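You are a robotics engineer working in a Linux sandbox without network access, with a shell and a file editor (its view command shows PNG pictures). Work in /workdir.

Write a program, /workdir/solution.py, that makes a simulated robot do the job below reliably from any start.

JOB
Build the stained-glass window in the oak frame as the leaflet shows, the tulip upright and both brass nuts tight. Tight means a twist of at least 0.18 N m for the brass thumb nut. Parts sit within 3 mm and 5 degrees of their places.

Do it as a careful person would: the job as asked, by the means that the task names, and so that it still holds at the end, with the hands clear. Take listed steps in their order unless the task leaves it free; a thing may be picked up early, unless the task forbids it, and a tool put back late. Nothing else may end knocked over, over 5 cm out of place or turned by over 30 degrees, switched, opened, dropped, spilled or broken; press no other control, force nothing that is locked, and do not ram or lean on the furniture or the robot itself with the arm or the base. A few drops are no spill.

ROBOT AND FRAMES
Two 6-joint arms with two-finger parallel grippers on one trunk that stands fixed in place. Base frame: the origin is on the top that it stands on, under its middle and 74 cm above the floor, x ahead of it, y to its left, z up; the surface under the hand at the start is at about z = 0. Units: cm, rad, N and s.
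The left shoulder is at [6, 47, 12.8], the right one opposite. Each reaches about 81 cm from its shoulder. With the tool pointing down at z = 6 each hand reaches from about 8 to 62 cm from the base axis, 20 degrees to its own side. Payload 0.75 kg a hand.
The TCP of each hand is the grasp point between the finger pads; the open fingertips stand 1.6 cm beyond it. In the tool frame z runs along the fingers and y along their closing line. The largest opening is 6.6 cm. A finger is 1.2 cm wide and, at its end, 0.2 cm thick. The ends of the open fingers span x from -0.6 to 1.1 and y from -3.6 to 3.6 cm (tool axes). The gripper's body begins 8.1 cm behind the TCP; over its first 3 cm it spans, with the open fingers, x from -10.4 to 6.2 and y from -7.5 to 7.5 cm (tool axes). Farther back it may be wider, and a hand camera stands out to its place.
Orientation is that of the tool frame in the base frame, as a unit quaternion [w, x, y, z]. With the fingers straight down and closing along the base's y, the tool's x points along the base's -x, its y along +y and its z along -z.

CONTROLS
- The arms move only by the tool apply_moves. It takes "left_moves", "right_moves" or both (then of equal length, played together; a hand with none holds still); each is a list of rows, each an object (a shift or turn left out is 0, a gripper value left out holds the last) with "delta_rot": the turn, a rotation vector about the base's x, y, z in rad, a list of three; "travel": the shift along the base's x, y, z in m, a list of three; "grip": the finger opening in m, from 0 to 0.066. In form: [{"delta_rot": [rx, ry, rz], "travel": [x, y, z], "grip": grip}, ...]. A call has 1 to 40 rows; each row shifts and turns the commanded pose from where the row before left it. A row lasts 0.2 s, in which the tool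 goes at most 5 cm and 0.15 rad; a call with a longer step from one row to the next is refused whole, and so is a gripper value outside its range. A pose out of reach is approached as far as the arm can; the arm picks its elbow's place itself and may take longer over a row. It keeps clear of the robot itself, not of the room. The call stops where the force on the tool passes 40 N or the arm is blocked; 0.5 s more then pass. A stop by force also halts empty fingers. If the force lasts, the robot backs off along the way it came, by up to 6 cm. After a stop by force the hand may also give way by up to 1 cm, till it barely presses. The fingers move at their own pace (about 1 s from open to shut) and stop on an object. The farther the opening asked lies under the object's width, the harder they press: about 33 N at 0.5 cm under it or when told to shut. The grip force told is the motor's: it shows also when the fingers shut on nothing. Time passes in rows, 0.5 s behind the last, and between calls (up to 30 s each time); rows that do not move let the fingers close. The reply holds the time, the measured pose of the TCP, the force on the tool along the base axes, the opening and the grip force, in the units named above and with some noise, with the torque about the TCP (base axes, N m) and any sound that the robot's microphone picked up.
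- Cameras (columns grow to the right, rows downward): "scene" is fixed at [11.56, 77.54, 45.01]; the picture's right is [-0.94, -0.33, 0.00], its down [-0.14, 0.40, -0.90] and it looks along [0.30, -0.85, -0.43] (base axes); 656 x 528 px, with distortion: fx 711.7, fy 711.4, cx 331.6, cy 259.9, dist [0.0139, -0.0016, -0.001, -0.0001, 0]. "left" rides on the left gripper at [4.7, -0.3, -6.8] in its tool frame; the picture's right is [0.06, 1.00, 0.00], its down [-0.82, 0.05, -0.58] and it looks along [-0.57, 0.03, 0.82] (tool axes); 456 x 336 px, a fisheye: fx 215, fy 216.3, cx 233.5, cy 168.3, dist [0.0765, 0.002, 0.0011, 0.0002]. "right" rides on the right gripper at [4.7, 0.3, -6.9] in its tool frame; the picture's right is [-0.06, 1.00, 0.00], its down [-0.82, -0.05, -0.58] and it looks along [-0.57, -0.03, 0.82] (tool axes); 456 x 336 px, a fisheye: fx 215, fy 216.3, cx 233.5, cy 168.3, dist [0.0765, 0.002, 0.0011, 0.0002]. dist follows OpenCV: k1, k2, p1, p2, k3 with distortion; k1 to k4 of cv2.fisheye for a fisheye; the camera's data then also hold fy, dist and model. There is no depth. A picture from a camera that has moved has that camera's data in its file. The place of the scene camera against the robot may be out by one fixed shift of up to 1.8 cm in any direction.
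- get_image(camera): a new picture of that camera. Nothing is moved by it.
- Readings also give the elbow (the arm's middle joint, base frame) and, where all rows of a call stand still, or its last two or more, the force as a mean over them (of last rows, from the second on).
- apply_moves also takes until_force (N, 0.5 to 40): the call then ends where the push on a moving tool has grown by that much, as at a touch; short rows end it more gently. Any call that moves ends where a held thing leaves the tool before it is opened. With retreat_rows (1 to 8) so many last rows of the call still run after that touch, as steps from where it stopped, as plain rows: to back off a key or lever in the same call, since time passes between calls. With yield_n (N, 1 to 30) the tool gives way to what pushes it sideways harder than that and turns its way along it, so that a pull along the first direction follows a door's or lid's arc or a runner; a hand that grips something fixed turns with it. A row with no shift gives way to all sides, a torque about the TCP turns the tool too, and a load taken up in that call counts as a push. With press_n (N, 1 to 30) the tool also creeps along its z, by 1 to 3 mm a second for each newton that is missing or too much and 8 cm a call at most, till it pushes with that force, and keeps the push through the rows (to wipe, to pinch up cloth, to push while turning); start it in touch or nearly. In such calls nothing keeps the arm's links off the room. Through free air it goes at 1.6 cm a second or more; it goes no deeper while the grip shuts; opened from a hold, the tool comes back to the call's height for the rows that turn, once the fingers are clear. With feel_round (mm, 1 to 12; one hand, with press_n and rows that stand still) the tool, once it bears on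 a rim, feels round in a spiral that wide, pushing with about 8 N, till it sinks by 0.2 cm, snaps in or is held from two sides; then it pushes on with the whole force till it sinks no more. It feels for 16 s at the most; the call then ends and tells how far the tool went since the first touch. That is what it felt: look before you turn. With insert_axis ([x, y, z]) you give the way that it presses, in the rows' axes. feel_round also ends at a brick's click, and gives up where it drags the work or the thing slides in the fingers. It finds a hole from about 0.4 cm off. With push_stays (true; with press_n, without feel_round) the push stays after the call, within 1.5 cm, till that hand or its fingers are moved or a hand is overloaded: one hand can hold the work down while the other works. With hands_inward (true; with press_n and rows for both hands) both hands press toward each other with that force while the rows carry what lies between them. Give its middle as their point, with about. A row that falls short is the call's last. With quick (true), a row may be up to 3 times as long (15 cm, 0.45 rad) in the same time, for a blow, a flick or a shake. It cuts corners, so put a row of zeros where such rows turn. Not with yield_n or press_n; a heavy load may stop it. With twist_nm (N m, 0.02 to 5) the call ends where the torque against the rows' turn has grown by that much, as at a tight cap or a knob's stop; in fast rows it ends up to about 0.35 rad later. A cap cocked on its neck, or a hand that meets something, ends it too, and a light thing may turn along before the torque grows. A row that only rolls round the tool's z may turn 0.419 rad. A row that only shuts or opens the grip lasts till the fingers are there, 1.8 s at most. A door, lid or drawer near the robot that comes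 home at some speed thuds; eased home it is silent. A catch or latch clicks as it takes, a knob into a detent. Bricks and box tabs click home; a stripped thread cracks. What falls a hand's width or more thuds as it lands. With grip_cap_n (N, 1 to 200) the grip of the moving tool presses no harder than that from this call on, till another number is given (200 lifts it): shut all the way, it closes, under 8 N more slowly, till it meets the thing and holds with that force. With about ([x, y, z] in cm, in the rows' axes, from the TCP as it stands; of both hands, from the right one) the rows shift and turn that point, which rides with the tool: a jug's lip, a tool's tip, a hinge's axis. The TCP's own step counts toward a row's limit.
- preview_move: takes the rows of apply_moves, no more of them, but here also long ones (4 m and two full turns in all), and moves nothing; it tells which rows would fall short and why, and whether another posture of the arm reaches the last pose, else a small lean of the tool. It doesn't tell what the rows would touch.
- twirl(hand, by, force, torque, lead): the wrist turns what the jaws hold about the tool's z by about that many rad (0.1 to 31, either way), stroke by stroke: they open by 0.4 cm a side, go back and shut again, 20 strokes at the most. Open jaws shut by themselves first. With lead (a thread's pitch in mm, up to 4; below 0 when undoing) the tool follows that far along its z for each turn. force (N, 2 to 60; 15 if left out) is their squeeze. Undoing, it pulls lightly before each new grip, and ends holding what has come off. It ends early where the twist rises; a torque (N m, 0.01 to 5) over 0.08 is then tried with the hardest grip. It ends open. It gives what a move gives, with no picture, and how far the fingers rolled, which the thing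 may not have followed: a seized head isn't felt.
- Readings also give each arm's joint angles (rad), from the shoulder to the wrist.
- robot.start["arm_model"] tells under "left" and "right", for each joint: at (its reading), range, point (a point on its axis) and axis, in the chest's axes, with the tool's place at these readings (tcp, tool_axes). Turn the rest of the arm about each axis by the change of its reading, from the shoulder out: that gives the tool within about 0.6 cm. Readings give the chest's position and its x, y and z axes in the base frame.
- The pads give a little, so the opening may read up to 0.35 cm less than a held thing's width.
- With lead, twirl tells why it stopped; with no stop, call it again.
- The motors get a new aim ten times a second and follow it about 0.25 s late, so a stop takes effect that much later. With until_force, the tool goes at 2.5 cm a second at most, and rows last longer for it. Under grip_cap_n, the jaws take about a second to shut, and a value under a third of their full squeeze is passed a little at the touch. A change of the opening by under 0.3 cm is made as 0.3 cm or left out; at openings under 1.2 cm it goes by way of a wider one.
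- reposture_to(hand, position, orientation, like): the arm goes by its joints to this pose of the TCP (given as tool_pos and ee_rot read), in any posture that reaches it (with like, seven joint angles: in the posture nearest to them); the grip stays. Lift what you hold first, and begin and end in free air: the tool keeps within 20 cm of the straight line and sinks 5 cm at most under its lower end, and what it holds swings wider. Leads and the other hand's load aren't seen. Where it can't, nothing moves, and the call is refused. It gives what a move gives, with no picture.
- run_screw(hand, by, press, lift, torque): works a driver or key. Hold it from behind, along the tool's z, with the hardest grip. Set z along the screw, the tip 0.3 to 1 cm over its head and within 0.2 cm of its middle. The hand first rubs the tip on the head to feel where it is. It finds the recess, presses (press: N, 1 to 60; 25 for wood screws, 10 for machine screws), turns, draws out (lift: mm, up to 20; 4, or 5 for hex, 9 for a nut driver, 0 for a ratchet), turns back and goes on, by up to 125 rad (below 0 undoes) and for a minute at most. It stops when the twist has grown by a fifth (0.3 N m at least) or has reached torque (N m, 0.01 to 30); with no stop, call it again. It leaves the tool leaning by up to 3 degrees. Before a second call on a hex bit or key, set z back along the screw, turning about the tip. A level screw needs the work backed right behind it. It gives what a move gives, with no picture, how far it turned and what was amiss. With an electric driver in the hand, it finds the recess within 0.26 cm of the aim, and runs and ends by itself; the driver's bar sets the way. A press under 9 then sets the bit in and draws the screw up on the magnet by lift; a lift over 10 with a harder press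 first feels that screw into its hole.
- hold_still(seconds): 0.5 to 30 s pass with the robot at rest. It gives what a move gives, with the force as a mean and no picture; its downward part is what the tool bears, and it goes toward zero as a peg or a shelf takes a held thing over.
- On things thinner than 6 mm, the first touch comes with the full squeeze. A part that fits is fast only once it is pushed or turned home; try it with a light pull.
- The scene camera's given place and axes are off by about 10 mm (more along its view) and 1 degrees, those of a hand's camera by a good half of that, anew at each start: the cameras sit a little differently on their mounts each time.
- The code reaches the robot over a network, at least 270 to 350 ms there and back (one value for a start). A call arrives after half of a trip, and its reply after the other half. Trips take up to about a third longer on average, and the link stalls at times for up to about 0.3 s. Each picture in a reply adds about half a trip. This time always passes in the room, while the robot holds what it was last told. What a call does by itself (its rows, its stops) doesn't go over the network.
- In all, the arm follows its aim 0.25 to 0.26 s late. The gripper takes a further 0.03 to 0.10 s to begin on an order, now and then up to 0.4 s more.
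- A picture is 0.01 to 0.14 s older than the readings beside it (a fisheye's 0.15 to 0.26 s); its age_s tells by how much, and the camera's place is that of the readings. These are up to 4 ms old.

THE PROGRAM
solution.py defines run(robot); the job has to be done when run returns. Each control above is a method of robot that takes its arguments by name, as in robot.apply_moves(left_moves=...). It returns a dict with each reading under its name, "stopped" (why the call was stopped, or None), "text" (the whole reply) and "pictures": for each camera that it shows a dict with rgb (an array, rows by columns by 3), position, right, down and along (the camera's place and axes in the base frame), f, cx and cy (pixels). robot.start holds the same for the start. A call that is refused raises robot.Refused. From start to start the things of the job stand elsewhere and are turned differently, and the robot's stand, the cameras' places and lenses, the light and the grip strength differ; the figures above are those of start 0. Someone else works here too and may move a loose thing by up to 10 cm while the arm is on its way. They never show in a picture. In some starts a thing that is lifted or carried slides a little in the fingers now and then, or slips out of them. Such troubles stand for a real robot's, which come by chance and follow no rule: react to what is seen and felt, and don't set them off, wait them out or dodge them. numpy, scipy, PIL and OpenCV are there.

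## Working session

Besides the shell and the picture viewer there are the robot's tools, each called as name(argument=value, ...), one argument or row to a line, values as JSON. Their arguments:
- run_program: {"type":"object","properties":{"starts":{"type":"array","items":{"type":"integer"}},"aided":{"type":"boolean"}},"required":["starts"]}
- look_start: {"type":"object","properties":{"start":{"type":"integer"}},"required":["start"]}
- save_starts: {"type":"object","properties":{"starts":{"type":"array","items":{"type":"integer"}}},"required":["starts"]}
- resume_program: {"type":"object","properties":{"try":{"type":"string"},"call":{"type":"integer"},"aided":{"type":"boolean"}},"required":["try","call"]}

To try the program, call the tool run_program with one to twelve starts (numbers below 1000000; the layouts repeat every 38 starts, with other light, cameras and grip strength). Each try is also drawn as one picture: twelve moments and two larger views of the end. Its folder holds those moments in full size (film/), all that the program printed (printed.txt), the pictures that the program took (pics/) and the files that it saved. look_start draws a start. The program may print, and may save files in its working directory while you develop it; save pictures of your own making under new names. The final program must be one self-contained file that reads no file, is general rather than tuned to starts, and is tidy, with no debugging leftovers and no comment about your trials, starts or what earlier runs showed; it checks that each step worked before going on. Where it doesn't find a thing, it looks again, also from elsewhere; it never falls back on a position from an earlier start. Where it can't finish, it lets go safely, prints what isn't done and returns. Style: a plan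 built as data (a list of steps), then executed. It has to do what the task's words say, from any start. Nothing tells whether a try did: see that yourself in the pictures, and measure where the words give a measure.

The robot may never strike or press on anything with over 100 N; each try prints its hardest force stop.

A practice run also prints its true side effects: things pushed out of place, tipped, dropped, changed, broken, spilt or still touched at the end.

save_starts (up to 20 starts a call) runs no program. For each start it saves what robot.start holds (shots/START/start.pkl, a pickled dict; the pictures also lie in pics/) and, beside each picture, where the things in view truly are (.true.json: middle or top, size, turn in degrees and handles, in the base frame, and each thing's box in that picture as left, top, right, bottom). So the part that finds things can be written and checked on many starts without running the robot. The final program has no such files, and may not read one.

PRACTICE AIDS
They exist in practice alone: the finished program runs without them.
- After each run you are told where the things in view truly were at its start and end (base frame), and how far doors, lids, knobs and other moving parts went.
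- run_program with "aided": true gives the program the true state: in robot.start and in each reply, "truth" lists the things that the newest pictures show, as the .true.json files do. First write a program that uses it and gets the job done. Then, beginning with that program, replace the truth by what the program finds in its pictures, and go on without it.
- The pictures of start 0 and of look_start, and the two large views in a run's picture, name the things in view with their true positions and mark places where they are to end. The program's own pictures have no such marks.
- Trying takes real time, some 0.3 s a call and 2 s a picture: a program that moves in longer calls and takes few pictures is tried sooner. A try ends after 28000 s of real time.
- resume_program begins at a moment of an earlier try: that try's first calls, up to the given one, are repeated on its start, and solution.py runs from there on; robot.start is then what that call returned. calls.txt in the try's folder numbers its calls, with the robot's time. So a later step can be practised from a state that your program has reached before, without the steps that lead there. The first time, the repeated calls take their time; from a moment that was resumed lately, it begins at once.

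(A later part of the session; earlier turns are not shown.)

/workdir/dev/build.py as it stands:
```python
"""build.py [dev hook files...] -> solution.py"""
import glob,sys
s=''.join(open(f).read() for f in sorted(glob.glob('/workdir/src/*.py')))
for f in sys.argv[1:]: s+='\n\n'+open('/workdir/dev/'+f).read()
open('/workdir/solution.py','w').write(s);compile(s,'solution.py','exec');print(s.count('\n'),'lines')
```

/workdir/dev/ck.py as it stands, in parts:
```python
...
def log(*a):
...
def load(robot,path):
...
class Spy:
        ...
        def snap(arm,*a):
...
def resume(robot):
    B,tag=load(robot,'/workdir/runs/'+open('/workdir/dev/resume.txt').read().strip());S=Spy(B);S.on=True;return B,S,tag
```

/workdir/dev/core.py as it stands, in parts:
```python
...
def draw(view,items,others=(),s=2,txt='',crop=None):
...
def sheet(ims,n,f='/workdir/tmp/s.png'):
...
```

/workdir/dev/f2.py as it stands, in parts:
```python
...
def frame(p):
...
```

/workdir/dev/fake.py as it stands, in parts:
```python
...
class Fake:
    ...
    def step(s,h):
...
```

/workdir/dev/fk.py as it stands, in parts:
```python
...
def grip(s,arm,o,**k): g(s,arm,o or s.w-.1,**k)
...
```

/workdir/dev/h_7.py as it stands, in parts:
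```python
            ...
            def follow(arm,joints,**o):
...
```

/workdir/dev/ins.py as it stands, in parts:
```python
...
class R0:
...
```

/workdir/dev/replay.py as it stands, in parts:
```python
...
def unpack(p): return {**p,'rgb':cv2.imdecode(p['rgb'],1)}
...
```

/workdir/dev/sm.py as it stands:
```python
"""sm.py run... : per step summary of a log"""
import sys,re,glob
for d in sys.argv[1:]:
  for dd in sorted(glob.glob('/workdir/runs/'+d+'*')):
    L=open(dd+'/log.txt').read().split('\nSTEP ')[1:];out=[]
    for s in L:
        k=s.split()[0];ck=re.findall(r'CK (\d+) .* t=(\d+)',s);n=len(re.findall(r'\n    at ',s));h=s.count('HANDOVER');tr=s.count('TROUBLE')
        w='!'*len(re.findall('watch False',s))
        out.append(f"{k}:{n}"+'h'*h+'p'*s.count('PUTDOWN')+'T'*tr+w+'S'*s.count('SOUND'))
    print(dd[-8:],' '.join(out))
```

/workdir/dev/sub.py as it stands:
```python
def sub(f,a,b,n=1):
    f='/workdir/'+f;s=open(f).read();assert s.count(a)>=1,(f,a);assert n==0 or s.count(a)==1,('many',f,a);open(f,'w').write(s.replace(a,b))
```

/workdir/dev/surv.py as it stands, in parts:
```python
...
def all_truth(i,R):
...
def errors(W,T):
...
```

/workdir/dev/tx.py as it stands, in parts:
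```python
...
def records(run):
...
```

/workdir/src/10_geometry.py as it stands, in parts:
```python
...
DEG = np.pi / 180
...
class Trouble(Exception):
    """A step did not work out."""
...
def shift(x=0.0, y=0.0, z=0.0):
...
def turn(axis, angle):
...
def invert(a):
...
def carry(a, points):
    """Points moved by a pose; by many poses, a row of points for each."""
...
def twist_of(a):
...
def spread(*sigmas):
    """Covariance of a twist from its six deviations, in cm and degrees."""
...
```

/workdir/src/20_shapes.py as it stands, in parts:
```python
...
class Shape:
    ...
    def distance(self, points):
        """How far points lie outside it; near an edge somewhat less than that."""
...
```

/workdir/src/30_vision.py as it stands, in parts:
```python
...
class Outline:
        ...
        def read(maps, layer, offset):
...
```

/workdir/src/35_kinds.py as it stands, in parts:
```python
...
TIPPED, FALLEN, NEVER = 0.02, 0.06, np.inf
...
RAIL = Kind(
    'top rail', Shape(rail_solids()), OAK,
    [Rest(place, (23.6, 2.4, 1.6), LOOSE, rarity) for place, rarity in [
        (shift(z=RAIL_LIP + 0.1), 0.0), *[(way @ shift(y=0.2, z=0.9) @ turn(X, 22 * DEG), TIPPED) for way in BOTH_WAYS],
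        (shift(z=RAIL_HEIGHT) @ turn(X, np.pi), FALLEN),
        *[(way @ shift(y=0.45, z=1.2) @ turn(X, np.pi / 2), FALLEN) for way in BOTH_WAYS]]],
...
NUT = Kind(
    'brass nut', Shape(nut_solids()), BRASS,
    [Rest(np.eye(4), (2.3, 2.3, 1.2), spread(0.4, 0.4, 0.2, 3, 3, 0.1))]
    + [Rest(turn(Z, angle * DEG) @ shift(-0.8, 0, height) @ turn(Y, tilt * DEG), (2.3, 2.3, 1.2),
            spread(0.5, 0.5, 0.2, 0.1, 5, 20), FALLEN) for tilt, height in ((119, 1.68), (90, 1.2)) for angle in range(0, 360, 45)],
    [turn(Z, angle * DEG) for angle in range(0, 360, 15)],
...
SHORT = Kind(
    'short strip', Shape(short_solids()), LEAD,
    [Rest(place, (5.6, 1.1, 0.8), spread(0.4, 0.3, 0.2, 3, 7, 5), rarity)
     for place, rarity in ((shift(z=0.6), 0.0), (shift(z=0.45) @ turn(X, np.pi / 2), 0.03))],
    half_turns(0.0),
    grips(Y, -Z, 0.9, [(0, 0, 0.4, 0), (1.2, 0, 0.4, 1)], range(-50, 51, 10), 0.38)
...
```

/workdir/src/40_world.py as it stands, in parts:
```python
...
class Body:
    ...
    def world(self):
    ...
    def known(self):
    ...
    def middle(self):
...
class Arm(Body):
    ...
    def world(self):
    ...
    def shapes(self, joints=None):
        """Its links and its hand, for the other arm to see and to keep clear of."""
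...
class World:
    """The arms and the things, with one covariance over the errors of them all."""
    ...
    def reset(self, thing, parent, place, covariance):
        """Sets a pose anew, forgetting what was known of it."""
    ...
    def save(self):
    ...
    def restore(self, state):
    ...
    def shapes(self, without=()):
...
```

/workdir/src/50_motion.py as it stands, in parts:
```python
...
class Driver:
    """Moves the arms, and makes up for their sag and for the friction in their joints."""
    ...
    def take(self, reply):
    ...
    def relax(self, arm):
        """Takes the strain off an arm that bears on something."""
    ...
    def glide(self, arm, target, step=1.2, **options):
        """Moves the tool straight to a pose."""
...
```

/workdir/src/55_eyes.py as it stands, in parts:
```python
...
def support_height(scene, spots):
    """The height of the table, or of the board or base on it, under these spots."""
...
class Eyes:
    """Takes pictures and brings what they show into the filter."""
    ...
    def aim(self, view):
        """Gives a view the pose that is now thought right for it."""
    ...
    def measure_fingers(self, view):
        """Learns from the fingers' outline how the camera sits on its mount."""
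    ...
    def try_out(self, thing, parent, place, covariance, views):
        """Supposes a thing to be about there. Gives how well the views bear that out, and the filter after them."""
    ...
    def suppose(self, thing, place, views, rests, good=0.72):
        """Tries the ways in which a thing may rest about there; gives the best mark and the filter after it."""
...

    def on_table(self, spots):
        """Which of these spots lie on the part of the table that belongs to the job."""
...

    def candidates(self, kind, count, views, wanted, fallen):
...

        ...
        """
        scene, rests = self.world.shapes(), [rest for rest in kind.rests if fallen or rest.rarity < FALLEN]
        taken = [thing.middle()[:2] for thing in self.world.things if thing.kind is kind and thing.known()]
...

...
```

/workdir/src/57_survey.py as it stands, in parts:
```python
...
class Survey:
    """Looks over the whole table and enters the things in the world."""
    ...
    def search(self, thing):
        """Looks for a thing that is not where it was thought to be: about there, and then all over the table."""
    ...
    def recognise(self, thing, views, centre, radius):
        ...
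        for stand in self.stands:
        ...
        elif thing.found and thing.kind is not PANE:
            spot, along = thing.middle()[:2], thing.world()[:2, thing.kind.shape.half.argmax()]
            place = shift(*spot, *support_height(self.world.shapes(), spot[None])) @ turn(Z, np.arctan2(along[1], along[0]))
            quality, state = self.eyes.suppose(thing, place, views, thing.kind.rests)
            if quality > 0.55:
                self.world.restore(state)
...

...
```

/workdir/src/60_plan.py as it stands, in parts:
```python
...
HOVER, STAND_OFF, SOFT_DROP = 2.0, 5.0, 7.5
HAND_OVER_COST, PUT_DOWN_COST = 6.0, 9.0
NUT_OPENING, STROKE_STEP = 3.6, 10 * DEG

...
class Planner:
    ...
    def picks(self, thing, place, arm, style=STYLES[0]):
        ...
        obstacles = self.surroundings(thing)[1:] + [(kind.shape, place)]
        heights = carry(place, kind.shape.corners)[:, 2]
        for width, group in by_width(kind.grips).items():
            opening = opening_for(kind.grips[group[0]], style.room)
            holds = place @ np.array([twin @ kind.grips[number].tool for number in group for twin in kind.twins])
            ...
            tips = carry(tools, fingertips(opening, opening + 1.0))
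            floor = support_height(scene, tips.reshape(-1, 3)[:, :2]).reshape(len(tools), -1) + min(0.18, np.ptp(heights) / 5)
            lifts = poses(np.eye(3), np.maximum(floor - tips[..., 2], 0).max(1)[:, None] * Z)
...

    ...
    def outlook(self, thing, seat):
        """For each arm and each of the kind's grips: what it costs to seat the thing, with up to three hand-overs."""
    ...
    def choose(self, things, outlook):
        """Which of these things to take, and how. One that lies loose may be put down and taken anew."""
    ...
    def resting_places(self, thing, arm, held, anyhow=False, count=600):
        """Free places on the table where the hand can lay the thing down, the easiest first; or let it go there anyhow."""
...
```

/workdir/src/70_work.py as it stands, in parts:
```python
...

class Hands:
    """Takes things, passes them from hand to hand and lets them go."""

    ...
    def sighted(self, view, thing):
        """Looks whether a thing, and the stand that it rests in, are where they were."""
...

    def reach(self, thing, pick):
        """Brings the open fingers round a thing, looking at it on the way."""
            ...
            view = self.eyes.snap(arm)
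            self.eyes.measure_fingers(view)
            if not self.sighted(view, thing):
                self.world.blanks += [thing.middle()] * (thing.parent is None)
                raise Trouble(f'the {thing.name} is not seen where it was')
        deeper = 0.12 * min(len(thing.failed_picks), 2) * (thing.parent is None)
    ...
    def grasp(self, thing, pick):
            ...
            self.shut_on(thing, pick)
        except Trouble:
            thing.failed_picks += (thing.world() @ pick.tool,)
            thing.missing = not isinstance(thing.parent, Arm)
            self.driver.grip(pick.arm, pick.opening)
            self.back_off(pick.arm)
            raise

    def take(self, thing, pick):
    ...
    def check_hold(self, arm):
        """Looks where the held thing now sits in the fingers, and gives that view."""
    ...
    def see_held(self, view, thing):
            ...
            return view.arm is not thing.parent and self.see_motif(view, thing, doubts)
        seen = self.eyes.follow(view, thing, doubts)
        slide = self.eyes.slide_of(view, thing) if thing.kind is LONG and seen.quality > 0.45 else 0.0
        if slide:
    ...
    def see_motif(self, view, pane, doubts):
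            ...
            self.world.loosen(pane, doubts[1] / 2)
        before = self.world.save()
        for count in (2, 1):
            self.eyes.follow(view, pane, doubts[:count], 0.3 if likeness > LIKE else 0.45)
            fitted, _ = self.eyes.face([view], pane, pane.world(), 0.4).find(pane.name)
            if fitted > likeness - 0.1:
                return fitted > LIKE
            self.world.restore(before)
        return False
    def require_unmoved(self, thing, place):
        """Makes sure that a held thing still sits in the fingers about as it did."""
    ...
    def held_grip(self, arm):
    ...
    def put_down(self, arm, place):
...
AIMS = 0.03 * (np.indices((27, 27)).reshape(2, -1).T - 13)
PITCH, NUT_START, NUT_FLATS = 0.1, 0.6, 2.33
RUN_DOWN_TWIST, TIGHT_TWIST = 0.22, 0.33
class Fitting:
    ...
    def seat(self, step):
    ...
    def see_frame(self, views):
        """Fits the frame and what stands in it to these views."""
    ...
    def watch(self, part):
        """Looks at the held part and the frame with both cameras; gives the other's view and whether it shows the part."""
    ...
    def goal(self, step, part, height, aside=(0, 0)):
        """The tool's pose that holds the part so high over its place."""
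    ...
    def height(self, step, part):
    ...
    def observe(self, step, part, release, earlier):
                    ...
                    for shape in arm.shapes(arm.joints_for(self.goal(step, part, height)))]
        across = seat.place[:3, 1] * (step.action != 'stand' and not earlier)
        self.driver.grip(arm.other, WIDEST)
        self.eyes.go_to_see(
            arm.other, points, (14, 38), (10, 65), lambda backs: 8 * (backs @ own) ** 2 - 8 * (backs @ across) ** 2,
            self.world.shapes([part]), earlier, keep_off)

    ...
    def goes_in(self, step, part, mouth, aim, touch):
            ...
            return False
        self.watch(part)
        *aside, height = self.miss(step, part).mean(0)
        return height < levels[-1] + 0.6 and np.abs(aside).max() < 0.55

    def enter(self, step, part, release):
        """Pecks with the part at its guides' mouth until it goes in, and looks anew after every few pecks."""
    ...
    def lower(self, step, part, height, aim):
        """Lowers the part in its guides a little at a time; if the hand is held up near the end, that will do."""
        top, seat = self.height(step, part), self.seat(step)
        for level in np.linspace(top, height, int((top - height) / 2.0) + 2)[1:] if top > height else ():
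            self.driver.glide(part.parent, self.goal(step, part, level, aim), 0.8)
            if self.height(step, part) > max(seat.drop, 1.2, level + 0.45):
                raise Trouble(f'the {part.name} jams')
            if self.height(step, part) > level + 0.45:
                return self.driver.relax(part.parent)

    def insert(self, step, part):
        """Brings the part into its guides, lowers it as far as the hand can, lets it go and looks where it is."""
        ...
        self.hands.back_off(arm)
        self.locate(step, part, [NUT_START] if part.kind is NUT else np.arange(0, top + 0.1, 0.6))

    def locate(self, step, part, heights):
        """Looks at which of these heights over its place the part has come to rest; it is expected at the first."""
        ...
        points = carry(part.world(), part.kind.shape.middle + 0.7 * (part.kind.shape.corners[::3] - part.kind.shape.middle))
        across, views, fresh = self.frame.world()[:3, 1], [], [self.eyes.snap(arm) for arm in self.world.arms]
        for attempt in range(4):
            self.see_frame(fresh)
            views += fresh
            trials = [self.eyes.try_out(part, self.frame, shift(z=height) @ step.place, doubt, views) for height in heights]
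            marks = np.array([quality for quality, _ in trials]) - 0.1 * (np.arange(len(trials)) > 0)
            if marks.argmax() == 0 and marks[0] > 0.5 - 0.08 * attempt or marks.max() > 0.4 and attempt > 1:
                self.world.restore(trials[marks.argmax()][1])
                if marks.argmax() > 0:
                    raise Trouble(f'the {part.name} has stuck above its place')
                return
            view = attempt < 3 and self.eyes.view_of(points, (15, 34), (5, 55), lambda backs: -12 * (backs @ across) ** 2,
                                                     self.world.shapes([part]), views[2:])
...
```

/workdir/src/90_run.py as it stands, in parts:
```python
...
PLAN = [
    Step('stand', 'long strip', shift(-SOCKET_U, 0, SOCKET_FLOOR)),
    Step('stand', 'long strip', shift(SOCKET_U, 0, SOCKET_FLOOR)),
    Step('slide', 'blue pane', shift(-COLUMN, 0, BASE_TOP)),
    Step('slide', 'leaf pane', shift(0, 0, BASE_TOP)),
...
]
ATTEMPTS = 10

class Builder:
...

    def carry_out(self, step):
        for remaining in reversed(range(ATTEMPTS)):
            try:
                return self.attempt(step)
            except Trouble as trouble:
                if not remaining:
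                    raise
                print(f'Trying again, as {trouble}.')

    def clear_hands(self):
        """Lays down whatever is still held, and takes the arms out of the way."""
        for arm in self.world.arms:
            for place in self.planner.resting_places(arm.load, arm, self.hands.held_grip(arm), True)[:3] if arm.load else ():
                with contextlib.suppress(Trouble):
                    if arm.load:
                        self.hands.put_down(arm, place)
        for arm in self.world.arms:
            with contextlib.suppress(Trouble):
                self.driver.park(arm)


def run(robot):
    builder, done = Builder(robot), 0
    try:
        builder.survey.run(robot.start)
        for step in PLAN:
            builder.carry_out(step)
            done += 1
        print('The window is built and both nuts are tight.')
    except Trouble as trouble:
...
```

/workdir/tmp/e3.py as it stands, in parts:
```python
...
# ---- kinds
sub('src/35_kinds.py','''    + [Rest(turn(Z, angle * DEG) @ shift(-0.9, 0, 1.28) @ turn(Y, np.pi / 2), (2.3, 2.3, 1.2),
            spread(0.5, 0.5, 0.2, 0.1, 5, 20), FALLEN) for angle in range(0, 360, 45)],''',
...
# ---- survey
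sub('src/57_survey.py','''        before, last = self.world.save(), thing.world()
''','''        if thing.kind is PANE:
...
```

```bash
cd /workdir && cat > dev/e6.py <<'E'
import sys;sys.path.insert(0,'/workdir/dev')
from sub import sub
K,E,S,P,W,R=('src/%s.py'%n for n in('35_kinds','55_eyes','57_survey','60_plan','70_work','90_run'))
sub(K,"(shift(z=0.45) @ turn(X, np.pi / 2), 0.03))],","(shift(z=0.45) @ turn(X, np.pi / 2), 0.115))],")
sub(E,"if fallen or rest.rarity < FALLEN]","if fallen or rest.rarity != FALLEN]")
sub(E,'''    def on_table(self, spots):''','''    def suppose_there(self, thing, views, good=0.72):
        """Tries the ways in which a loose thing may rest where it is thought to be."""
        spot, along = thing.middle()[:2], thing.world()[:2, thing.kind.shape.half.argmax()]
        place = shift(*spot, *support_height(self.world.shapes(), spot[None])) @ turn(Z, np.arctan2(along[1], along[0]))
        return self.suppose(thing, place, views, thing.kind.rests, good)

    def on_table(self, spots):''')
sub(S,'''            spot, along = thing.middle()[:2], thing.world()[:2, thing.kind.shape.half.argmax()]
            place = shift(*spot, *support_height(self.world.shapes(), spot[None])) @ turn(Z, np.arctan2(along[1], along[0]))
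            quality, state = self.eyes.suppose(thing, place, views, thing.kind.rests)
''','''            quality, state = self.eyes.suppose_there(thing, views)
''')
sub(W,'''class Hands:
''','''class Mistaken(Trouble):
    """A thing is where it was thought to be, but rests otherwise."""


class Hands:
''')
sub(W,'''    def reach(self, thing, pick):''','''    def require_same_side(self, view, strip):
        """Tells from near by whether a loose short strip lies flat or on edge, and makes sure that this was known."""
        before, on_edge = self.world.save(), abs(strip.world()[2, 2]) > 0.7
        quality, state = self.eyes.suppose_there(strip, [view])
        self.world.restore(state)
        if quality > 0.4 and on_edge != (abs(strip.world()[2, 2]) > 0.7):
            raise Mistaken(f'the {strip.name} rests on another side')
        self.world.restore(before)

    def reach(self, thing, pick):''')
sub(W,'''            self.eyes.measure_fingers(view)
            if not self.sighted(view, thing):''','''            self.eyes.measure_fingers(view)
            if back == STAND_OFF and thing.kind is SHORT and thing.parent is None and len(thing.failed_picks) % 3 != 2:
                self.require_same_side(view, thing)
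            if not self.sighted(view, thing):''')
sub(W,'''        except Trouble:
            thing.failed_picks += (thing.world() @ pick.tool,)
            thing.missing = not isinstance(thing.parent, Arm)
''','''        except Trouble as trouble:
            thing.failed_picks += (thing.world() @ pick.tool,)
            thing.missing = not isinstance(thing.parent, Arm) and not isinstance(trouble, Mistaken)
''')
sub(W,'''        seen = self.eyes.follow(view, thing, doubts)
        slide =''','''        before = self.world.save()
        for count in (3, 2, 1):
            seen = self.eyes.follow(view, thing, doubts[:count])
            if count == 1 or between_fingers(thing):
                break
            self.world.restore(before)
        slide =''')
sub(W,'''class Mistaken(Trouble):''','''def between_fingers(thing):
    """Whether a held thing, as it is thought to sit, reaches in between the pads."""
    pads = itertools.product((-0.1, 0.35, 0.8), np.linspace(-0.5, 0.5, 15) * thing.parent.opening, (0.0, 0.5, 1.0, 1.45))
    return thing.kind.shape.distance(carry(invert(thing.place), np.array(list(pads)))).min() < 0.1


class Mistaken(Trouble):''')
sub(W,'''        across = seat.place[:3, 1] * (step.action != 'stand' and not earlier)
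''','''        face_on = 20 if step.action == 'slide' else 8 * (step.action != 'stand' and not earlier)
''')
sub(W,'''            arm.other, points, (14, 38), (10, 65), lambda backs: 8 * (backs @ own) ** 2 - 8 * (backs @ across) ** 2,
            self.world.shapes([part]), earlier, keep_off)''','''            arm.other, points, (14, 38), (10, 65), lambda backs: 8 * (backs @ own) ** 2 - face_on * (backs @ seat.place[:3, 1]) ** 2,
            self.world.shapes([part]), earlier[-2:], keep_off)''')
sub(W,'''        self.watch(part)
        *aside, height = self.miss(step, part).mean(0)
        return height < levels[-1] + 0.6 and np.abs(aside).max() < 0.55
''','''        held = part.place
        self.watch(part)
        self.hands.require_unmoved(part, held)
        miss = self.miss(step, part)
        return miss[:, 2].mean() < levels[-1] + 0.6 and miss[:, 2].max() < mouth - 0.2 and np.abs(miss.mean(0)[:2]).max() < 0.55
''')
sub(W,'''        top, seat = self.height(step, part), self.seat(step)
        for level in np.linspace(top, height, int((top - height) / 2.0) + 2)[1:] if top > height else ():
            self.driver.glide(part.parent, self.goal(step, part, level, aim), 0.8)
            if self.height(step, part) > max(seat.drop, 1.2, level + 0.45):
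                raise Trouble(f'the {part.name} jams')
            if self.height(step, part) > level + 0.45:
                return self.driver.relax(part.parent)
''','''        top, seat, held = self.height(step, part), self.seat(step), part.place
        for level in np.linspace(top, height, int((top - height) / 2.0) + 2)[1:] if top > height else ():
            self.driver.glide(part.parent, self.goal(step, part, level, aim), 0.8)
            if self.height(step, part) > max(seat.drop, 1.2, level + 0.45):
                raise Trouble(f'the {part.name} jams')
            if self.height(step, part) > level + 0.45:
                self.driver.relax(part.parent)
                break
        if part.kind is SHORT:
            self.hands.check_hold(part.parent)
            self.hands.require_unmoved(part, held)
''')
sub(W,'''        except Trouble:
            if arm.load:
                self.driver.glide(arm, shift(z=self.seat(step).entry + HOVER - self.height(step, part)) @ arm.world())
                raise
''','''        except Trouble:
            with contextlib.suppress(Trouble):
                if arm.load:
                    self.driver.glide(arm, shift(z=self.seat(step).entry + HOVER - self.height(step, part)) @ arm.world())
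            if arm.load:
                raise
''')
sub(W,'''        self.locate(step, part, [NUT_START] if part.kind is NUT else np.arange(0, top + 0.1, 0.6))
''','''        self.locate(step, part, [NUT_START] if part.kind is NUT else np.arange(0, max(top, 0) + 0.7, 0.6))
''')
sub(W,'''        across, views, fresh = self.frame.world()[:3, 1], [], [self.eyes.snap(arm) for arm in self.world.arms]
        for attempt in range(4):
            self.see_frame(fresh)
            views += fresh
            trials = [self.eyes.try_out(part, self.frame, shift(z=height) @ step.place, doubt, views) for height in heights]
            marks = np.array([quality for quality, _ in trials]) - 0.1 * (np.arange(len(trials)) > 0)
            if marks.argmax() == 0 and marks[0] > 0.5 - 0.08 * attempt or marks.max() > 0.4 and attempt > 1:
''','''        across, views, fresh = self.frame.world()[:3, 1], [], [self.eyes.snap(arm) for arm in self.world.arms]
        places = [shift(z=height) @ step.place for height in heights]
        for attempt in range(4):
            self.see_frame(fresh)
            views += fresh
            trials = [self.eyes.try_out(part, self.frame, place, doubt, views) for place in places]
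            if attempt > 1 and part.kind is SHORT:
                trials += [self.eyes.try_out(part, self.frame, shift(z=0.8) @ place @ turn(Y, tilt * DEG), CANTED, views)
                           for place in places for tilt in (-30, -15, 15, 30)]
            marks = np.array([quality for quality, _ in trials]) - 0.1 * (np.arange(len(trials)) > 0)
            if marks.argmax() == 0 and marks[0] > 0.5 - 0.05 * attempt or marks.max() > 0.4 and attempt > 1:
''')
sub(W,'''PITCH, NUT_START''','''CANTED = spread(0.15, 0.15, 0.25, 6, 5, 3)
PITCH, NUT_START''')
sub(P,"NUT_OPENING, STROKE_STEP = 3.6,","NUT_OPENING, STROKE_STEP = 4.2,")
sub(P,'''        heights = carry(place, kind.shape.corners)[:, 2]
        for width''','''        heights = carry(place, kind.shape.corners)[:, 2]
        margin = min(0.18, np.ptp(heights) / 5) + min(heights.min(), 0)
        for width''')
sub(P,".reshape(len(tools), -1) + min(0.18, np.ptp(heights) / 5)",".reshape(len(tools), -1) + margin")
sub(R,'''    def carry_out(self, step):
        for remaining in reversed(range(ATTEMPTS)):
            try:
                return self.attempt(step)
            except Trouble as trouble:
                if not remaining:
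                    raise
                print(f'Trying again, as {trouble}.')

    def clear_hands(self):
        """Lays down whatever is still held, and takes the arms out of the way."""
        for arm in self.world.arms:
            for place in self.planner.resting_places(arm.load, arm, self.hands.held_grip(arm), True)[:3] if arm.load else ():
                with contextlib.suppress(Trouble):
                    if arm.load:
                        self.hands.put_down(arm, place)
        for arm''','''    def carry_out(self, step):
        """Tries a step until it works. A small part that makes trouble again and again in a hand is taken anew."""
        in_hand = 0
        for remaining in reversed(range(ATTEMPTS)):
            try:
                return self.attempt(step)
            except Trouble as trouble:
                if not remaining:
                    raise
                print(f'Trying again, as {trouble}.')
            in_hand = (in_hand + 1) * any(arm.load for arm in self.world.arms)
            for arm in self.world.arms:
                if in_hand >= 3 and arm.load and arm.load.kind in (SHORT, NUT, RAIL):
                    part, in_hand = arm.load, 0
                    self.lay_down(arm, False)
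                    part.missing = part is not arm.load

    def lay_down(self, arm, anyhow):
        for place in self.planner.resting_places(arm.load, arm, self.hands.held_grip(arm), anyhow)[:3]:
            with contextlib.suppress(Trouble):
                if arm.load:
                    self.hands.put_down(arm, place)

    def clear_hands(self):
        """Lays down whatever is still held, and takes the arms out of the way."""
        for arm in self.world.arms:
            if arm.load:
                self.lay_down(arm, True)
        for arm''')
sub(R,"ATTEMPTS = 10","ATTEMPTS = 14")
E
python3 dev/e6.py && python3 dev/build.py rec.py ck.py h_7.py && cat src/10_geometry.py | grep -n -B1 -A3 "class Trouble"; cat dev/lay2.py | head -40; ls dev
```

```text
2896 lines
25-
26:class Trouble(Exception):
27-    """A step did not work out."""
28-
29-
"""a world built from the truth of a layout, for planner tests"""
from core import *
def tpose(t,dz=0): return shift(*t['centre'])@turn(Z,t['yaw']*DEG)@shift(z=dz)
def world_of(i):
    st=pickle.load(open(f'/workdir/shots/{i}/start.pkl','rb'));W=World(st);d=pickle.load(open(f'/workdir/dev/worlds/{i}.pkl','rb'));T=d['truth'];S=Survey(W,None,None);g=lambda n:[t for t in T if t['name']==n];C=np.zeros((6,6))
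    W.reset(S.frame,None,tpose(g('oak frame')[0],-11),C)
    t=g('tulip pane')[0];W.reset(S.rack,None,tpose(t,-4.6)@shift(-4.3,8.5) if not g('pane rack') else tpose(g('pane rack')[0],-1),C)
    for p in S.panes: p.name=min([t for t in T if t['name'].endswith('pane')],key=lambda t:norm(p.middle()-t['centre']))['name']
    W.reset(S.board,None,tpose(g('strip board')[0],-1.9),C)
    W.reset(S.leaflet,None,tpose(g('window leaflet')[0],-13.3) if g('window leaflet') else d['leaflet'],C)
    W.room=room_shapes(*((-60,72) if i==36 else d['room'][:2]),S.rack.middle()[1]+20)
    for ts,n in zip(S.loose,('top rail','brass thumb nut','short lead strip')):
        for th,t in zip(ts,g(n)):
            P=tpose(t)
            if t['tilt']>19: P=P@turn(X,t['tilt']*DEG)
            W.reset(th,None,P@shift(z={'top rail':-.45,'brass thumb nut':-1.5}.get(n,0)),C)
    return W,S
def seat_of(step,frame): return Fitting.seat(namedtuple('B','frame')(frame),step)
__pycache__
b1.py
b2.py
b3.py
b4.py
build.py
bundle.py
cal1.py
carve.py
carve2.py
ck.py
col.py
core.py
crop.py
d1.py
d10.py
d11.py
d12.py
d2.py
d3.py
d4.py
d5.py
d6.py
d7.py
d8.py
d9.py
e6.py
ex.py
f1.py
f2.py
fake.py
fk.py
fk2.py
fr1.py
fr2.py
fr3.py
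fr4.py
fz.py
h_1.py
h_2.py
h_3.py
h_4.py
h_5.py
h_6.py
h_7.py
h_m.py
h_s.py
h_survey.py
hard.py
hv.py
hv2.py
hv3.py
id1.py
id2.py
id3.py
id4.py
id5.py
ins.py
insall.sh
insr.py
insv.py
insz.py
lay.py
lay2.py
lay3.py
lc.py
lg.py
mont.py
obs.py
ov.py
passes.pkl
pk.py
pv.py
rec.py
reg.py
reg2.py
replay.py
resume.txt
sheet.py
sl.py
sld.py
sm.py
so.py
sub.py
surv.py
t.py
top.py
tq.py
tr.py
tx.py
vis0.py
walls.py
worlds
xl.py
zoom.py
```

```bash
cd /workdir && cat dev/surv.py; ls runs | sed 's/_start.*//' | uniq -c | tr '\n' ' '; ls runs | grep -E "^00[5-9]|^01[0-2]" | tr '\n' ' '; df -h /workdir | tail -1
```

```text
"""replays the recorded survey of a layout, compares with the truth, saves leaflet + room"""
from replay import *
RUNS={}
for d in sorted(glob.glob('/workdir/runs/01[01478]_start*')): RUNS.setdefault(int(d.split('start')[1])%38,d.split('/')[-1])
def recorded(i):
    R=records(RUNS[i]);out=[R[0]]
    for n,k,r in R[1:]:
        if n=='apply_moves' and any('grip' in row for h in('left','right') for row in k.get(h+'_moves',[])) and len(out)>20: break
        out.append((n,k,r))
    return out
def all_truth(i,R):
    T=[]
    for t in [t for _,_,r in R for t in r.get('truth') or []]+truth(i):
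        if not any(o['name']==t['name'] and np.allclose(o['centre'],t['centre'],atol=.3) for o in T): T.append(t)
    return T
def replayed(i):
    R=recorded(i);st=dict(R[0][2]);st['pictures']={c:unpack(p) for c,p in st['pictures'].items()}
    W=World(st);D=Driver(None,W);E=Eyes(None,W,D);S=Survey(W,D,E);A={a.side:a for a in W.arms};V=[E.snap(a,st['pictures'][a.side]) for a in W.arms]
    for name,k,r in R[1:]:
        if name=='get_image': V.append(E.snap(A[k['camera']],unpack(r['pictures'][k['camera']])))
        elif name=='apply_moves': D.take(r)
    for a in W.arms:
        for v in [v for v in V[2:] if v.arm is a][:3]: E.measure_fingers(v)
    return W,E,S,V,all_truth(i,R)
def errors(W,T):
    s=''
    for th in W.things:
        n={'brass nut':'nut','short strip':'short','long strip':'long'}.get(th.name,th.name);c=[t for t in T if n in t['name']]
        if th.kind in(RACK,BOARD,LEAFLET): continue
        if not th.known(): s+=f' {n}:MISSING';continue
        if not c: s+=f' {n}:?';continue
        t=min(c,key=lambda t:norm(th.middle()-t['centre']));e=th.middle()-t['centre'];P=th.world();y=(np.arctan2(P[1,0],P[0,0])/DEG-t['yaw']+90)%180-90
        tilt=np.arccos(abs(P[2,2]))/DEG
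        if norm(e)>1.2 or (th.kind is not NUT and abs(y)>6) or abs(tilt-t['tilt'])>15: s+=f' {n}@({t["centre"][0]:.0f},{t["centre"][1]:.0f}):{np.round(e,1)} y{y:.0f} t{tilt:.0f}/{t["tilt"]}'
    return s
if __name__=='__main__':
  for i in map(int,sys.argv[1:]):
    t0=time.process_time();W,E,S,V,T=replayed(i);ok=S.enter(V);L=S.leaflet.world()
    room=(W.room[1][0].bounds[1,1],W.room[2][0].bounds[0,0],W.room[3][0].bounds[0,1])
    pickle.dump(dict(leaflet=L if S.leaflet.found else None,room=room,truth=T,offsets=[a.offsets for a in W.arms]),open(f'/workdir/dev/worlds/{i}.pkl','wb'))
    print(i,ok,'%.0fs'%(time.process_time()-t0),'W(%.0f,%.0f;%.0f)'%(*L[:2,3],np.arctan2(L[1,0],L[0,0])/DEG),[(np.round(t['centre'][:2]),t['yaw']) for t in T if 'leaflet' in t['name']] or '',np.round(room),errors(W,T),flush=True)
      1 002       1 004       1 005       2 006      12 007       6 008       4 009      10 010       4 011       1 012       1 013       6 014       1 015       1 016      10 017      10 018      12 020      12 021      12 023      12 024      12 025 005_start0 006_start0 006_start38 007_start0 007_start1 007_start10 007_start11 007_start13 007_start2 007_start3 007_start4 007_start5 007_start6 007_start7 007_start8 008_start0 008_start10 008_start13 008_start20 008_start27 008_start38 009_start0 009_start114 009_start38 009_start76 010_start39 010_start43 010_start47 010_start50 010_start52 010_start58 010_start59 010_start63 010_start66 010_start69 011_start0 011_start2 011_start3 011_start8 012_start0 /dev/vda        252G   14G   69G  17% /
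```

```bash
cd /workdir && cat > dev/surv2.py <<'E'
from surv import *
import re
from multiprocessing import Pool
def job(run):
    R=records(run);n=int(re.search(r'CK (\d+) ',open(f'/workdir/runs/{run}/log.txt').read())[1]);R=R[:n+1];i=int(run.split('start')[1])%38
    st=dict(R[0][2]);st['pictures']={c:unpack(p) for c,p in st['pictures'].items()}
    W=World(st);D=Driver(None,W);E=Eyes(None,W,D);S=Survey(W,D,E);A={a.side:a for a in W.arms};V=[E.snap(a,st['pictures'][a.side]) for a in W.arms];c={'left':0,'right':0}
    for name,k,r in R[1:]:
        if name=='get_image':
            V.append(E.snap(A[k['camera']],unpack(r['pictures'][k['camera']])));c[k['camera']]+=1
            if c[k['camera']]<4: E.measure_fingers(V[-1])
        elif name=='apply_moves': D.take(r)
    ok=S.enter(V);T=all_truth(i,R);print(run,i,ok,errors(W,T),'| side:',[t['centre'] for t in T if 'short' in t['name'] and t['tilt']>45],flush=True)
if __name__=='__main__':
    Pool(2).map(job,[os.path.basename(d) for d in sorted(sum((glob.glob('/workdir/runs/'+g+'_*') for g in sys.argv[1].split(',')),[]))],1)
E
cd dev; time timeout 570 python3 surv2.py 021,023,025 2>&1 | cut -c1-200
```

```text
021_start420 2 True  short@(34,-19):[ 0.  -0.1 -0. ] y2 t84/0 | side: []
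021_start422 4 True  | side: [[18.3, -23.9, 0.5]]
021_start423 5 True  short@(27,-33):[-0.9 -0.  -0.1] y-2 t86/0 | side: []
021_start425 7 True  | side: []
021_start432 14 True  | side: []
021_start429 11 True  | side: []
021_start440 22 True  short@(17,-25):[ 0.2  0.  -0.2] y1 t88/0 | side: []
021_start443 25 True  short@(32,-34):[ 0.2  0.1 -0.1] y0 t89/0 | side: []
021_start445 27 True  | side: []
021_start446 28 True  | side: [[32.3, -26.4, 0.5]]
021_start447 29 True  short@(28,-30):[ 0.5  0.  -0.2] y0 t87/0 | side: []
021_start455 37 True  | side: []
023_start536 4 True  | side: [[18.3, -23.9, 0.5]]
023_start539 7 True  | side: []
023_start544 12 True  | side: []
023_start546 14 True  | side: []
023_start554 22 True  | side: []
023_start553 21 True  | side: []
023_start559 27 True  short@(33,-13):[-0.3 -0.1 -0.2] y1 t90/0 | side: []
023_start562 30 True  | side: []
023_start564 32 True  | side: []
023_start567 35 True  | side: []
023_start566 34 True  | side: []
023_start568 36 True  | side: []
025_start609 1 True  | side: []
025_start616 8 True  | side: []
025_start618 10 True  | side: []
025_start623 15 True  | side: []
025_start624 16 True  | side: []
025_start626 18 True  | side: []
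025_start625 17 True  | side: []
025_start628 20 True  | side: []
025_start631 23 True  | side: []
025_start633 25 True  short@(51,-20):[ 0.1  0.  -0.1] y1 t89/0 | side: []
025_start632 24 True  | side: []
025_start645 37 True  | side: []
real	5m9.629s
user	9m41.638s
sys	0m7.428s
```

```bash
cd /workdir/dev && cat > t.py <<'E'
from ins import *
run='025_start624';R=records(run)
cks=sorted(int(f.split('ck_')[1][:-4]) for f in glob.glob(f'/workdir/runs/{run}/ck_*.pkl'));ck=max(c for c in cks if c<440)
B,tag=load(R0(None),f'/workdir/runs/{run}/ck_{ck}.pkl');W,F,E,D=B.world,B.fitting,B.eyes,B.driver;A={a.side:a for a in W.arms}
arm=A['right'];part=arm.load;step=PLAN[6];V=[]
for i in range(ck+1,478):
    n,k,r=R[i]
    if n=='get_image':
        v=E.snap(A[k['camera']],unpack(r['pictures'][k['camera']]))
        if i==466: arm.load=None;W.reset(part,B.frame,step.place,np.zeros((6,6)))
        F.see_frame([v])
        if i>=466: V.append(v)
    else: D.take(r)
for nv in (4,5):
  t0=time.time();best=[]
  for h in (0,.6,1.2):
    pl=shift(z=h)@step.place
    o=[E.try_out(part,B.frame,pl,spread(.08,.08,.2,6,1,1),V[:nv])]+[E.try_out(part,B.frame,shift(z=.8)@pl@turn(Y,t*DEG),CANTED,V[:nv]) for t in(-30,-15,15,30)]
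    print(h,np.array([x[0] for x in o]));best+=o
  q,s=max(best,key=lambda x:x[0]);S=W.save();W.restore(s);print(time.time()-t0,twist_of(invert(step.place)@part.place)*[1,1,1,57,57,57])
  ims=[draw(E.aim(v),W.shapes(),s=2) for v in V[1:]]
  ol=B.planner.outlook(part,F.seat(step));p=B.planner.choose([part],ol)[1];print(p and (p.cost,p.arm.side,p.grip.width,(part.world()@p.tool)[:3,2]))
  W.restore(S)
sheet(ims,2)
E
python3 t.py
```

```text
0 [0.36 0.65 0.67 0.21 0.23]
0.6 [0.32 0.66 0.65 0.24 0.24]
1.2 [0.2  0.65 0.43 0.25 0.24]
1.1137471199035645 [ -0.1    0.12   1.3    0.61 -28.92   2.49]
(np.float64(6.826357771541261), 'right', 0.9, array([ 0.33,  0.03, -0.95]))
0 [0.31 0.69 0.66 0.24 0.14]
0.6 [0.29 0.68 0.66 0.24 0.22]
1.2 [0.21 0.66 0.61 0.25 0.24]
1.1237289905548096 [ -0.12   0.22   1.29  -2.28 -28.01   2.18]
(np.float64(7.418400921404793), 'right', 0.9, array([ 0.31, -0.03, -0.95]))
```

View /workdir/tmp/s.png

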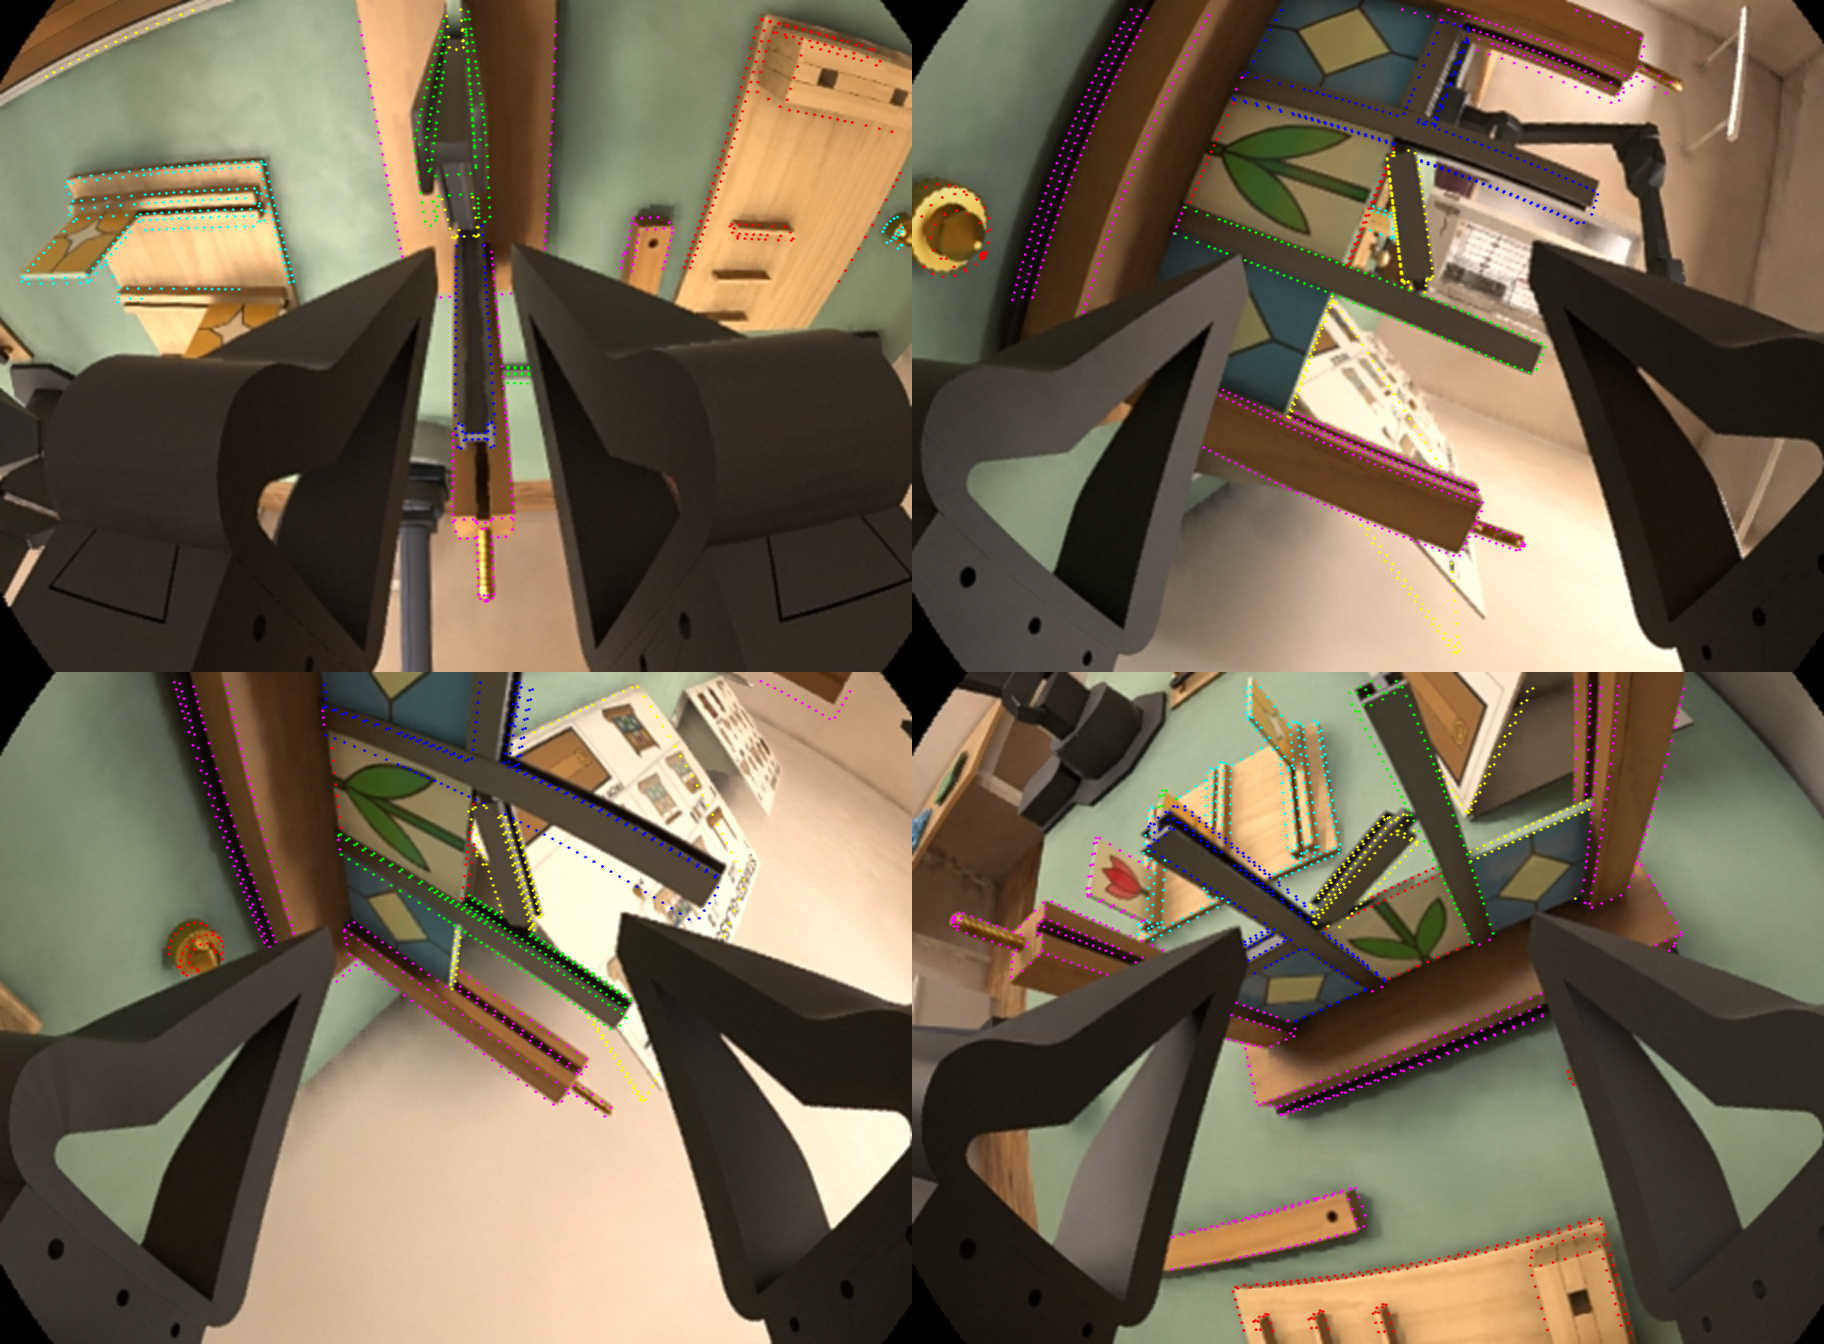

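```bash
cd /workdir && ls runs/025_start626 runs/025_start626/film | grep -v ck_ | tr '\n' ' '; grep -vE "^  pic|^   try|^CK|held-err|  see |^    at|  aim|  hold" runs/025_start626/log.txt | sed -n "/STEP 3 /,/STEP 4 /p" | cut -c1-150; for r in 609 616 618; do grep -A12 DROP runs/025_start$r/log.txt | grep -E "DROP|TRUTH|found|reach"; done; python3 dev/sm.py 025 2>&1 | tail -30 | cut -c1-220
```

```text
runs/025_start626: calls.txt film film.png log.txt ov pics printed.txt rec.pkl solution.py  runs/025_start626/film: 00_0s.png 01_67s.png 02_155s.png 03_244s.png 04_402s.png 05_626s.png 06_972s.png 07_1202s.png 08_1489s.png 09_1844s.png 10_2278s.png 11_2793s.png STEP 3 leaf pane
  reach 128 leaf pane [25.4  32.31  4.6 ] left w 0.4 open 2.4 cost 5.35 askew [0. 0. 0.] misses 0
    TRUTH 132 crank [29.2 52.5  3. ] 0.0 0
  shut 136 0.28 lean 0 [ 0.05 -0.    0.11  0.   -0.1   0.  ]
DROP 139 leaf pane [25.58 32.1  21.06]
  SOUND ['heard: thud']
TROUBLE 141 the leaf pane has slipped out of the fingers
 SEARCH 141 leaf pane [25.48 32.16  4.6 ]
    TRUTH 144 leaf pane [21.6 31.4  2.2] -75.0 90
 found 146 [21.74 31.19  2.21] [-0.01  1.    0.03]
  reach 146 leaf pane [21.74 31.19  2.21] left w 6.0 open 6.6 cost 34.0 askew [0. 0. 0.] misses 0
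  shut 153 5.88 lean 1 [ 0.   -0.03 -0.07 -0.11  0.   -0.  ]
 HANDOVER 155
  reach 158 leaf pane [20.6  -6.13 34.87] right w 0.4 open 2.4 cost 29.05 askew [0. 0. 0.] misses 0
  shut 166 0.28 lean 74 [ 0.03  0.   -0.16  0.    0.06  0.  ]
 HANDOVER 169
  reach 174 leaf pane [32.56 -0.85 38.46] left w 0.4 open 2.4 cost 23.05 askew [0. 0. 0.] misses 0
  shut 183 0.28 lean 58 [-0.09  0.    0.1   0.   -0.18  0.  ]
 HANDOVER 186
  reach 197 leaf pane [35.97  9.15 33.67] right w 0.4 open 2.4 cost 17.05 askew [0. 0. 0.] misses 0
  shut 205 0.28 lean 69 [ 0.05 -0.   -0.01 -0.   -0.13 -0.  ]
 HANDOVER 208
  reach 213 leaf pane [39.24 -6.78 23.64] left w 0.4 open 2.4 cost 11.05 askew [0. 0. 0.] misses 0
  shut 221 0.28 lean 41 [-0.03  0.   -0.08  0.   -0.06  0.  ]
 over 228 release 2.5 lean 0 frame-err [-0.03 -0.56]
    TRUTH 251 leaf pane [29.2  6.2  7.2] -163.0 0
 located 256 [ 0.03  0.01  0.01 -0.34 -0.09 -0.1 ]
STEP 4 blue pane
DROP 67 long strip [ 42.28 -27.42  18.25]
    TRUTH 72 long lead strip [ 53.4 -21.2   0.5] 36.0 90
DROP 36 long strip [ 42.66 -19.34  17.51]
    TRUTH 41 long lead strip [ 49.5 -17.3   0.5] -159.0 90
DROP 89 long strip [ 42.93 -25.    15.45]
    TRUTH 94 long lead strip [ 39.9 -26.8   4.1] 102.0 108
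 found 96 [ 40.36 -26.91   3.89] [-0.01  1.    0.04]
start609 0:5 1:5hhhTTS 2:8h 3:11 4:9 5:12 6:10 7:7h 8:8 9:7 10:9 11:8 12:6 13:17
start616 0:8T 1:23 2:10 3:10 4:9 5:8T 6:41hT 7:37h 8:7 9:9 10:10 11:18 12:6 13:9
start618 0:22 1:5hT 2:9h 3:15h 4:9 5:12 6:10 7:17hT 8:20 9:16 10:13 11:12 12:7 13:12
start623 0:6 1:7h 2:27h 3:8S 4:8 5:19 6:15T 7:0hhhhhhhhhhhhpTTTTTTTTTT
start624 0:5 1:17 2:9 3:21 4:30hS 5:86 6:20TT 7:422hhTTTTT 8:8
start625 0:6 1:6h 2:9h 3:18h 4:14 5:55 6:22 7:10 8:14T 9:7 10:18hTTTTT 11:8 12:17 13:70
start626 0:5 1:5 2:12 3:11hhhhTS 4:11 5:11h 6:115hT 7:9h 8:8 9:8 10:8 11:5h 12:28pp 13:9
start628 0:9 1:5hh 2:10h 3:10 4:8 5:27 6:12 7:36 8:7 9:13 10:9 11:17 12:7 13:6T
start631 0:5 1:9 2:10 3:72hhhhTT 4:12hhT 5:22 6:7h 7:15 8:7 9:8 10:7 11:12 12:7 13:11
start632 0:27 1:5 2:10 3:12T 4:10 5:8h 6:9h 7:7hT 8:7 9:12 10:8 11:12h 12:16 13:17p
start633 0:29TTT 1:68 2:9h 3:17hS 4:7h 5:5 6:18 7:5pTTTTTT 8:8h 9:9 10:7h 11:5 12:6 13:7
start645 0:24 1:5h 2:8h 3:23h 4:9 5:8 6:38 7:7p 8:8h 9:15h 10:9h 11:8 12:6 13:15
```

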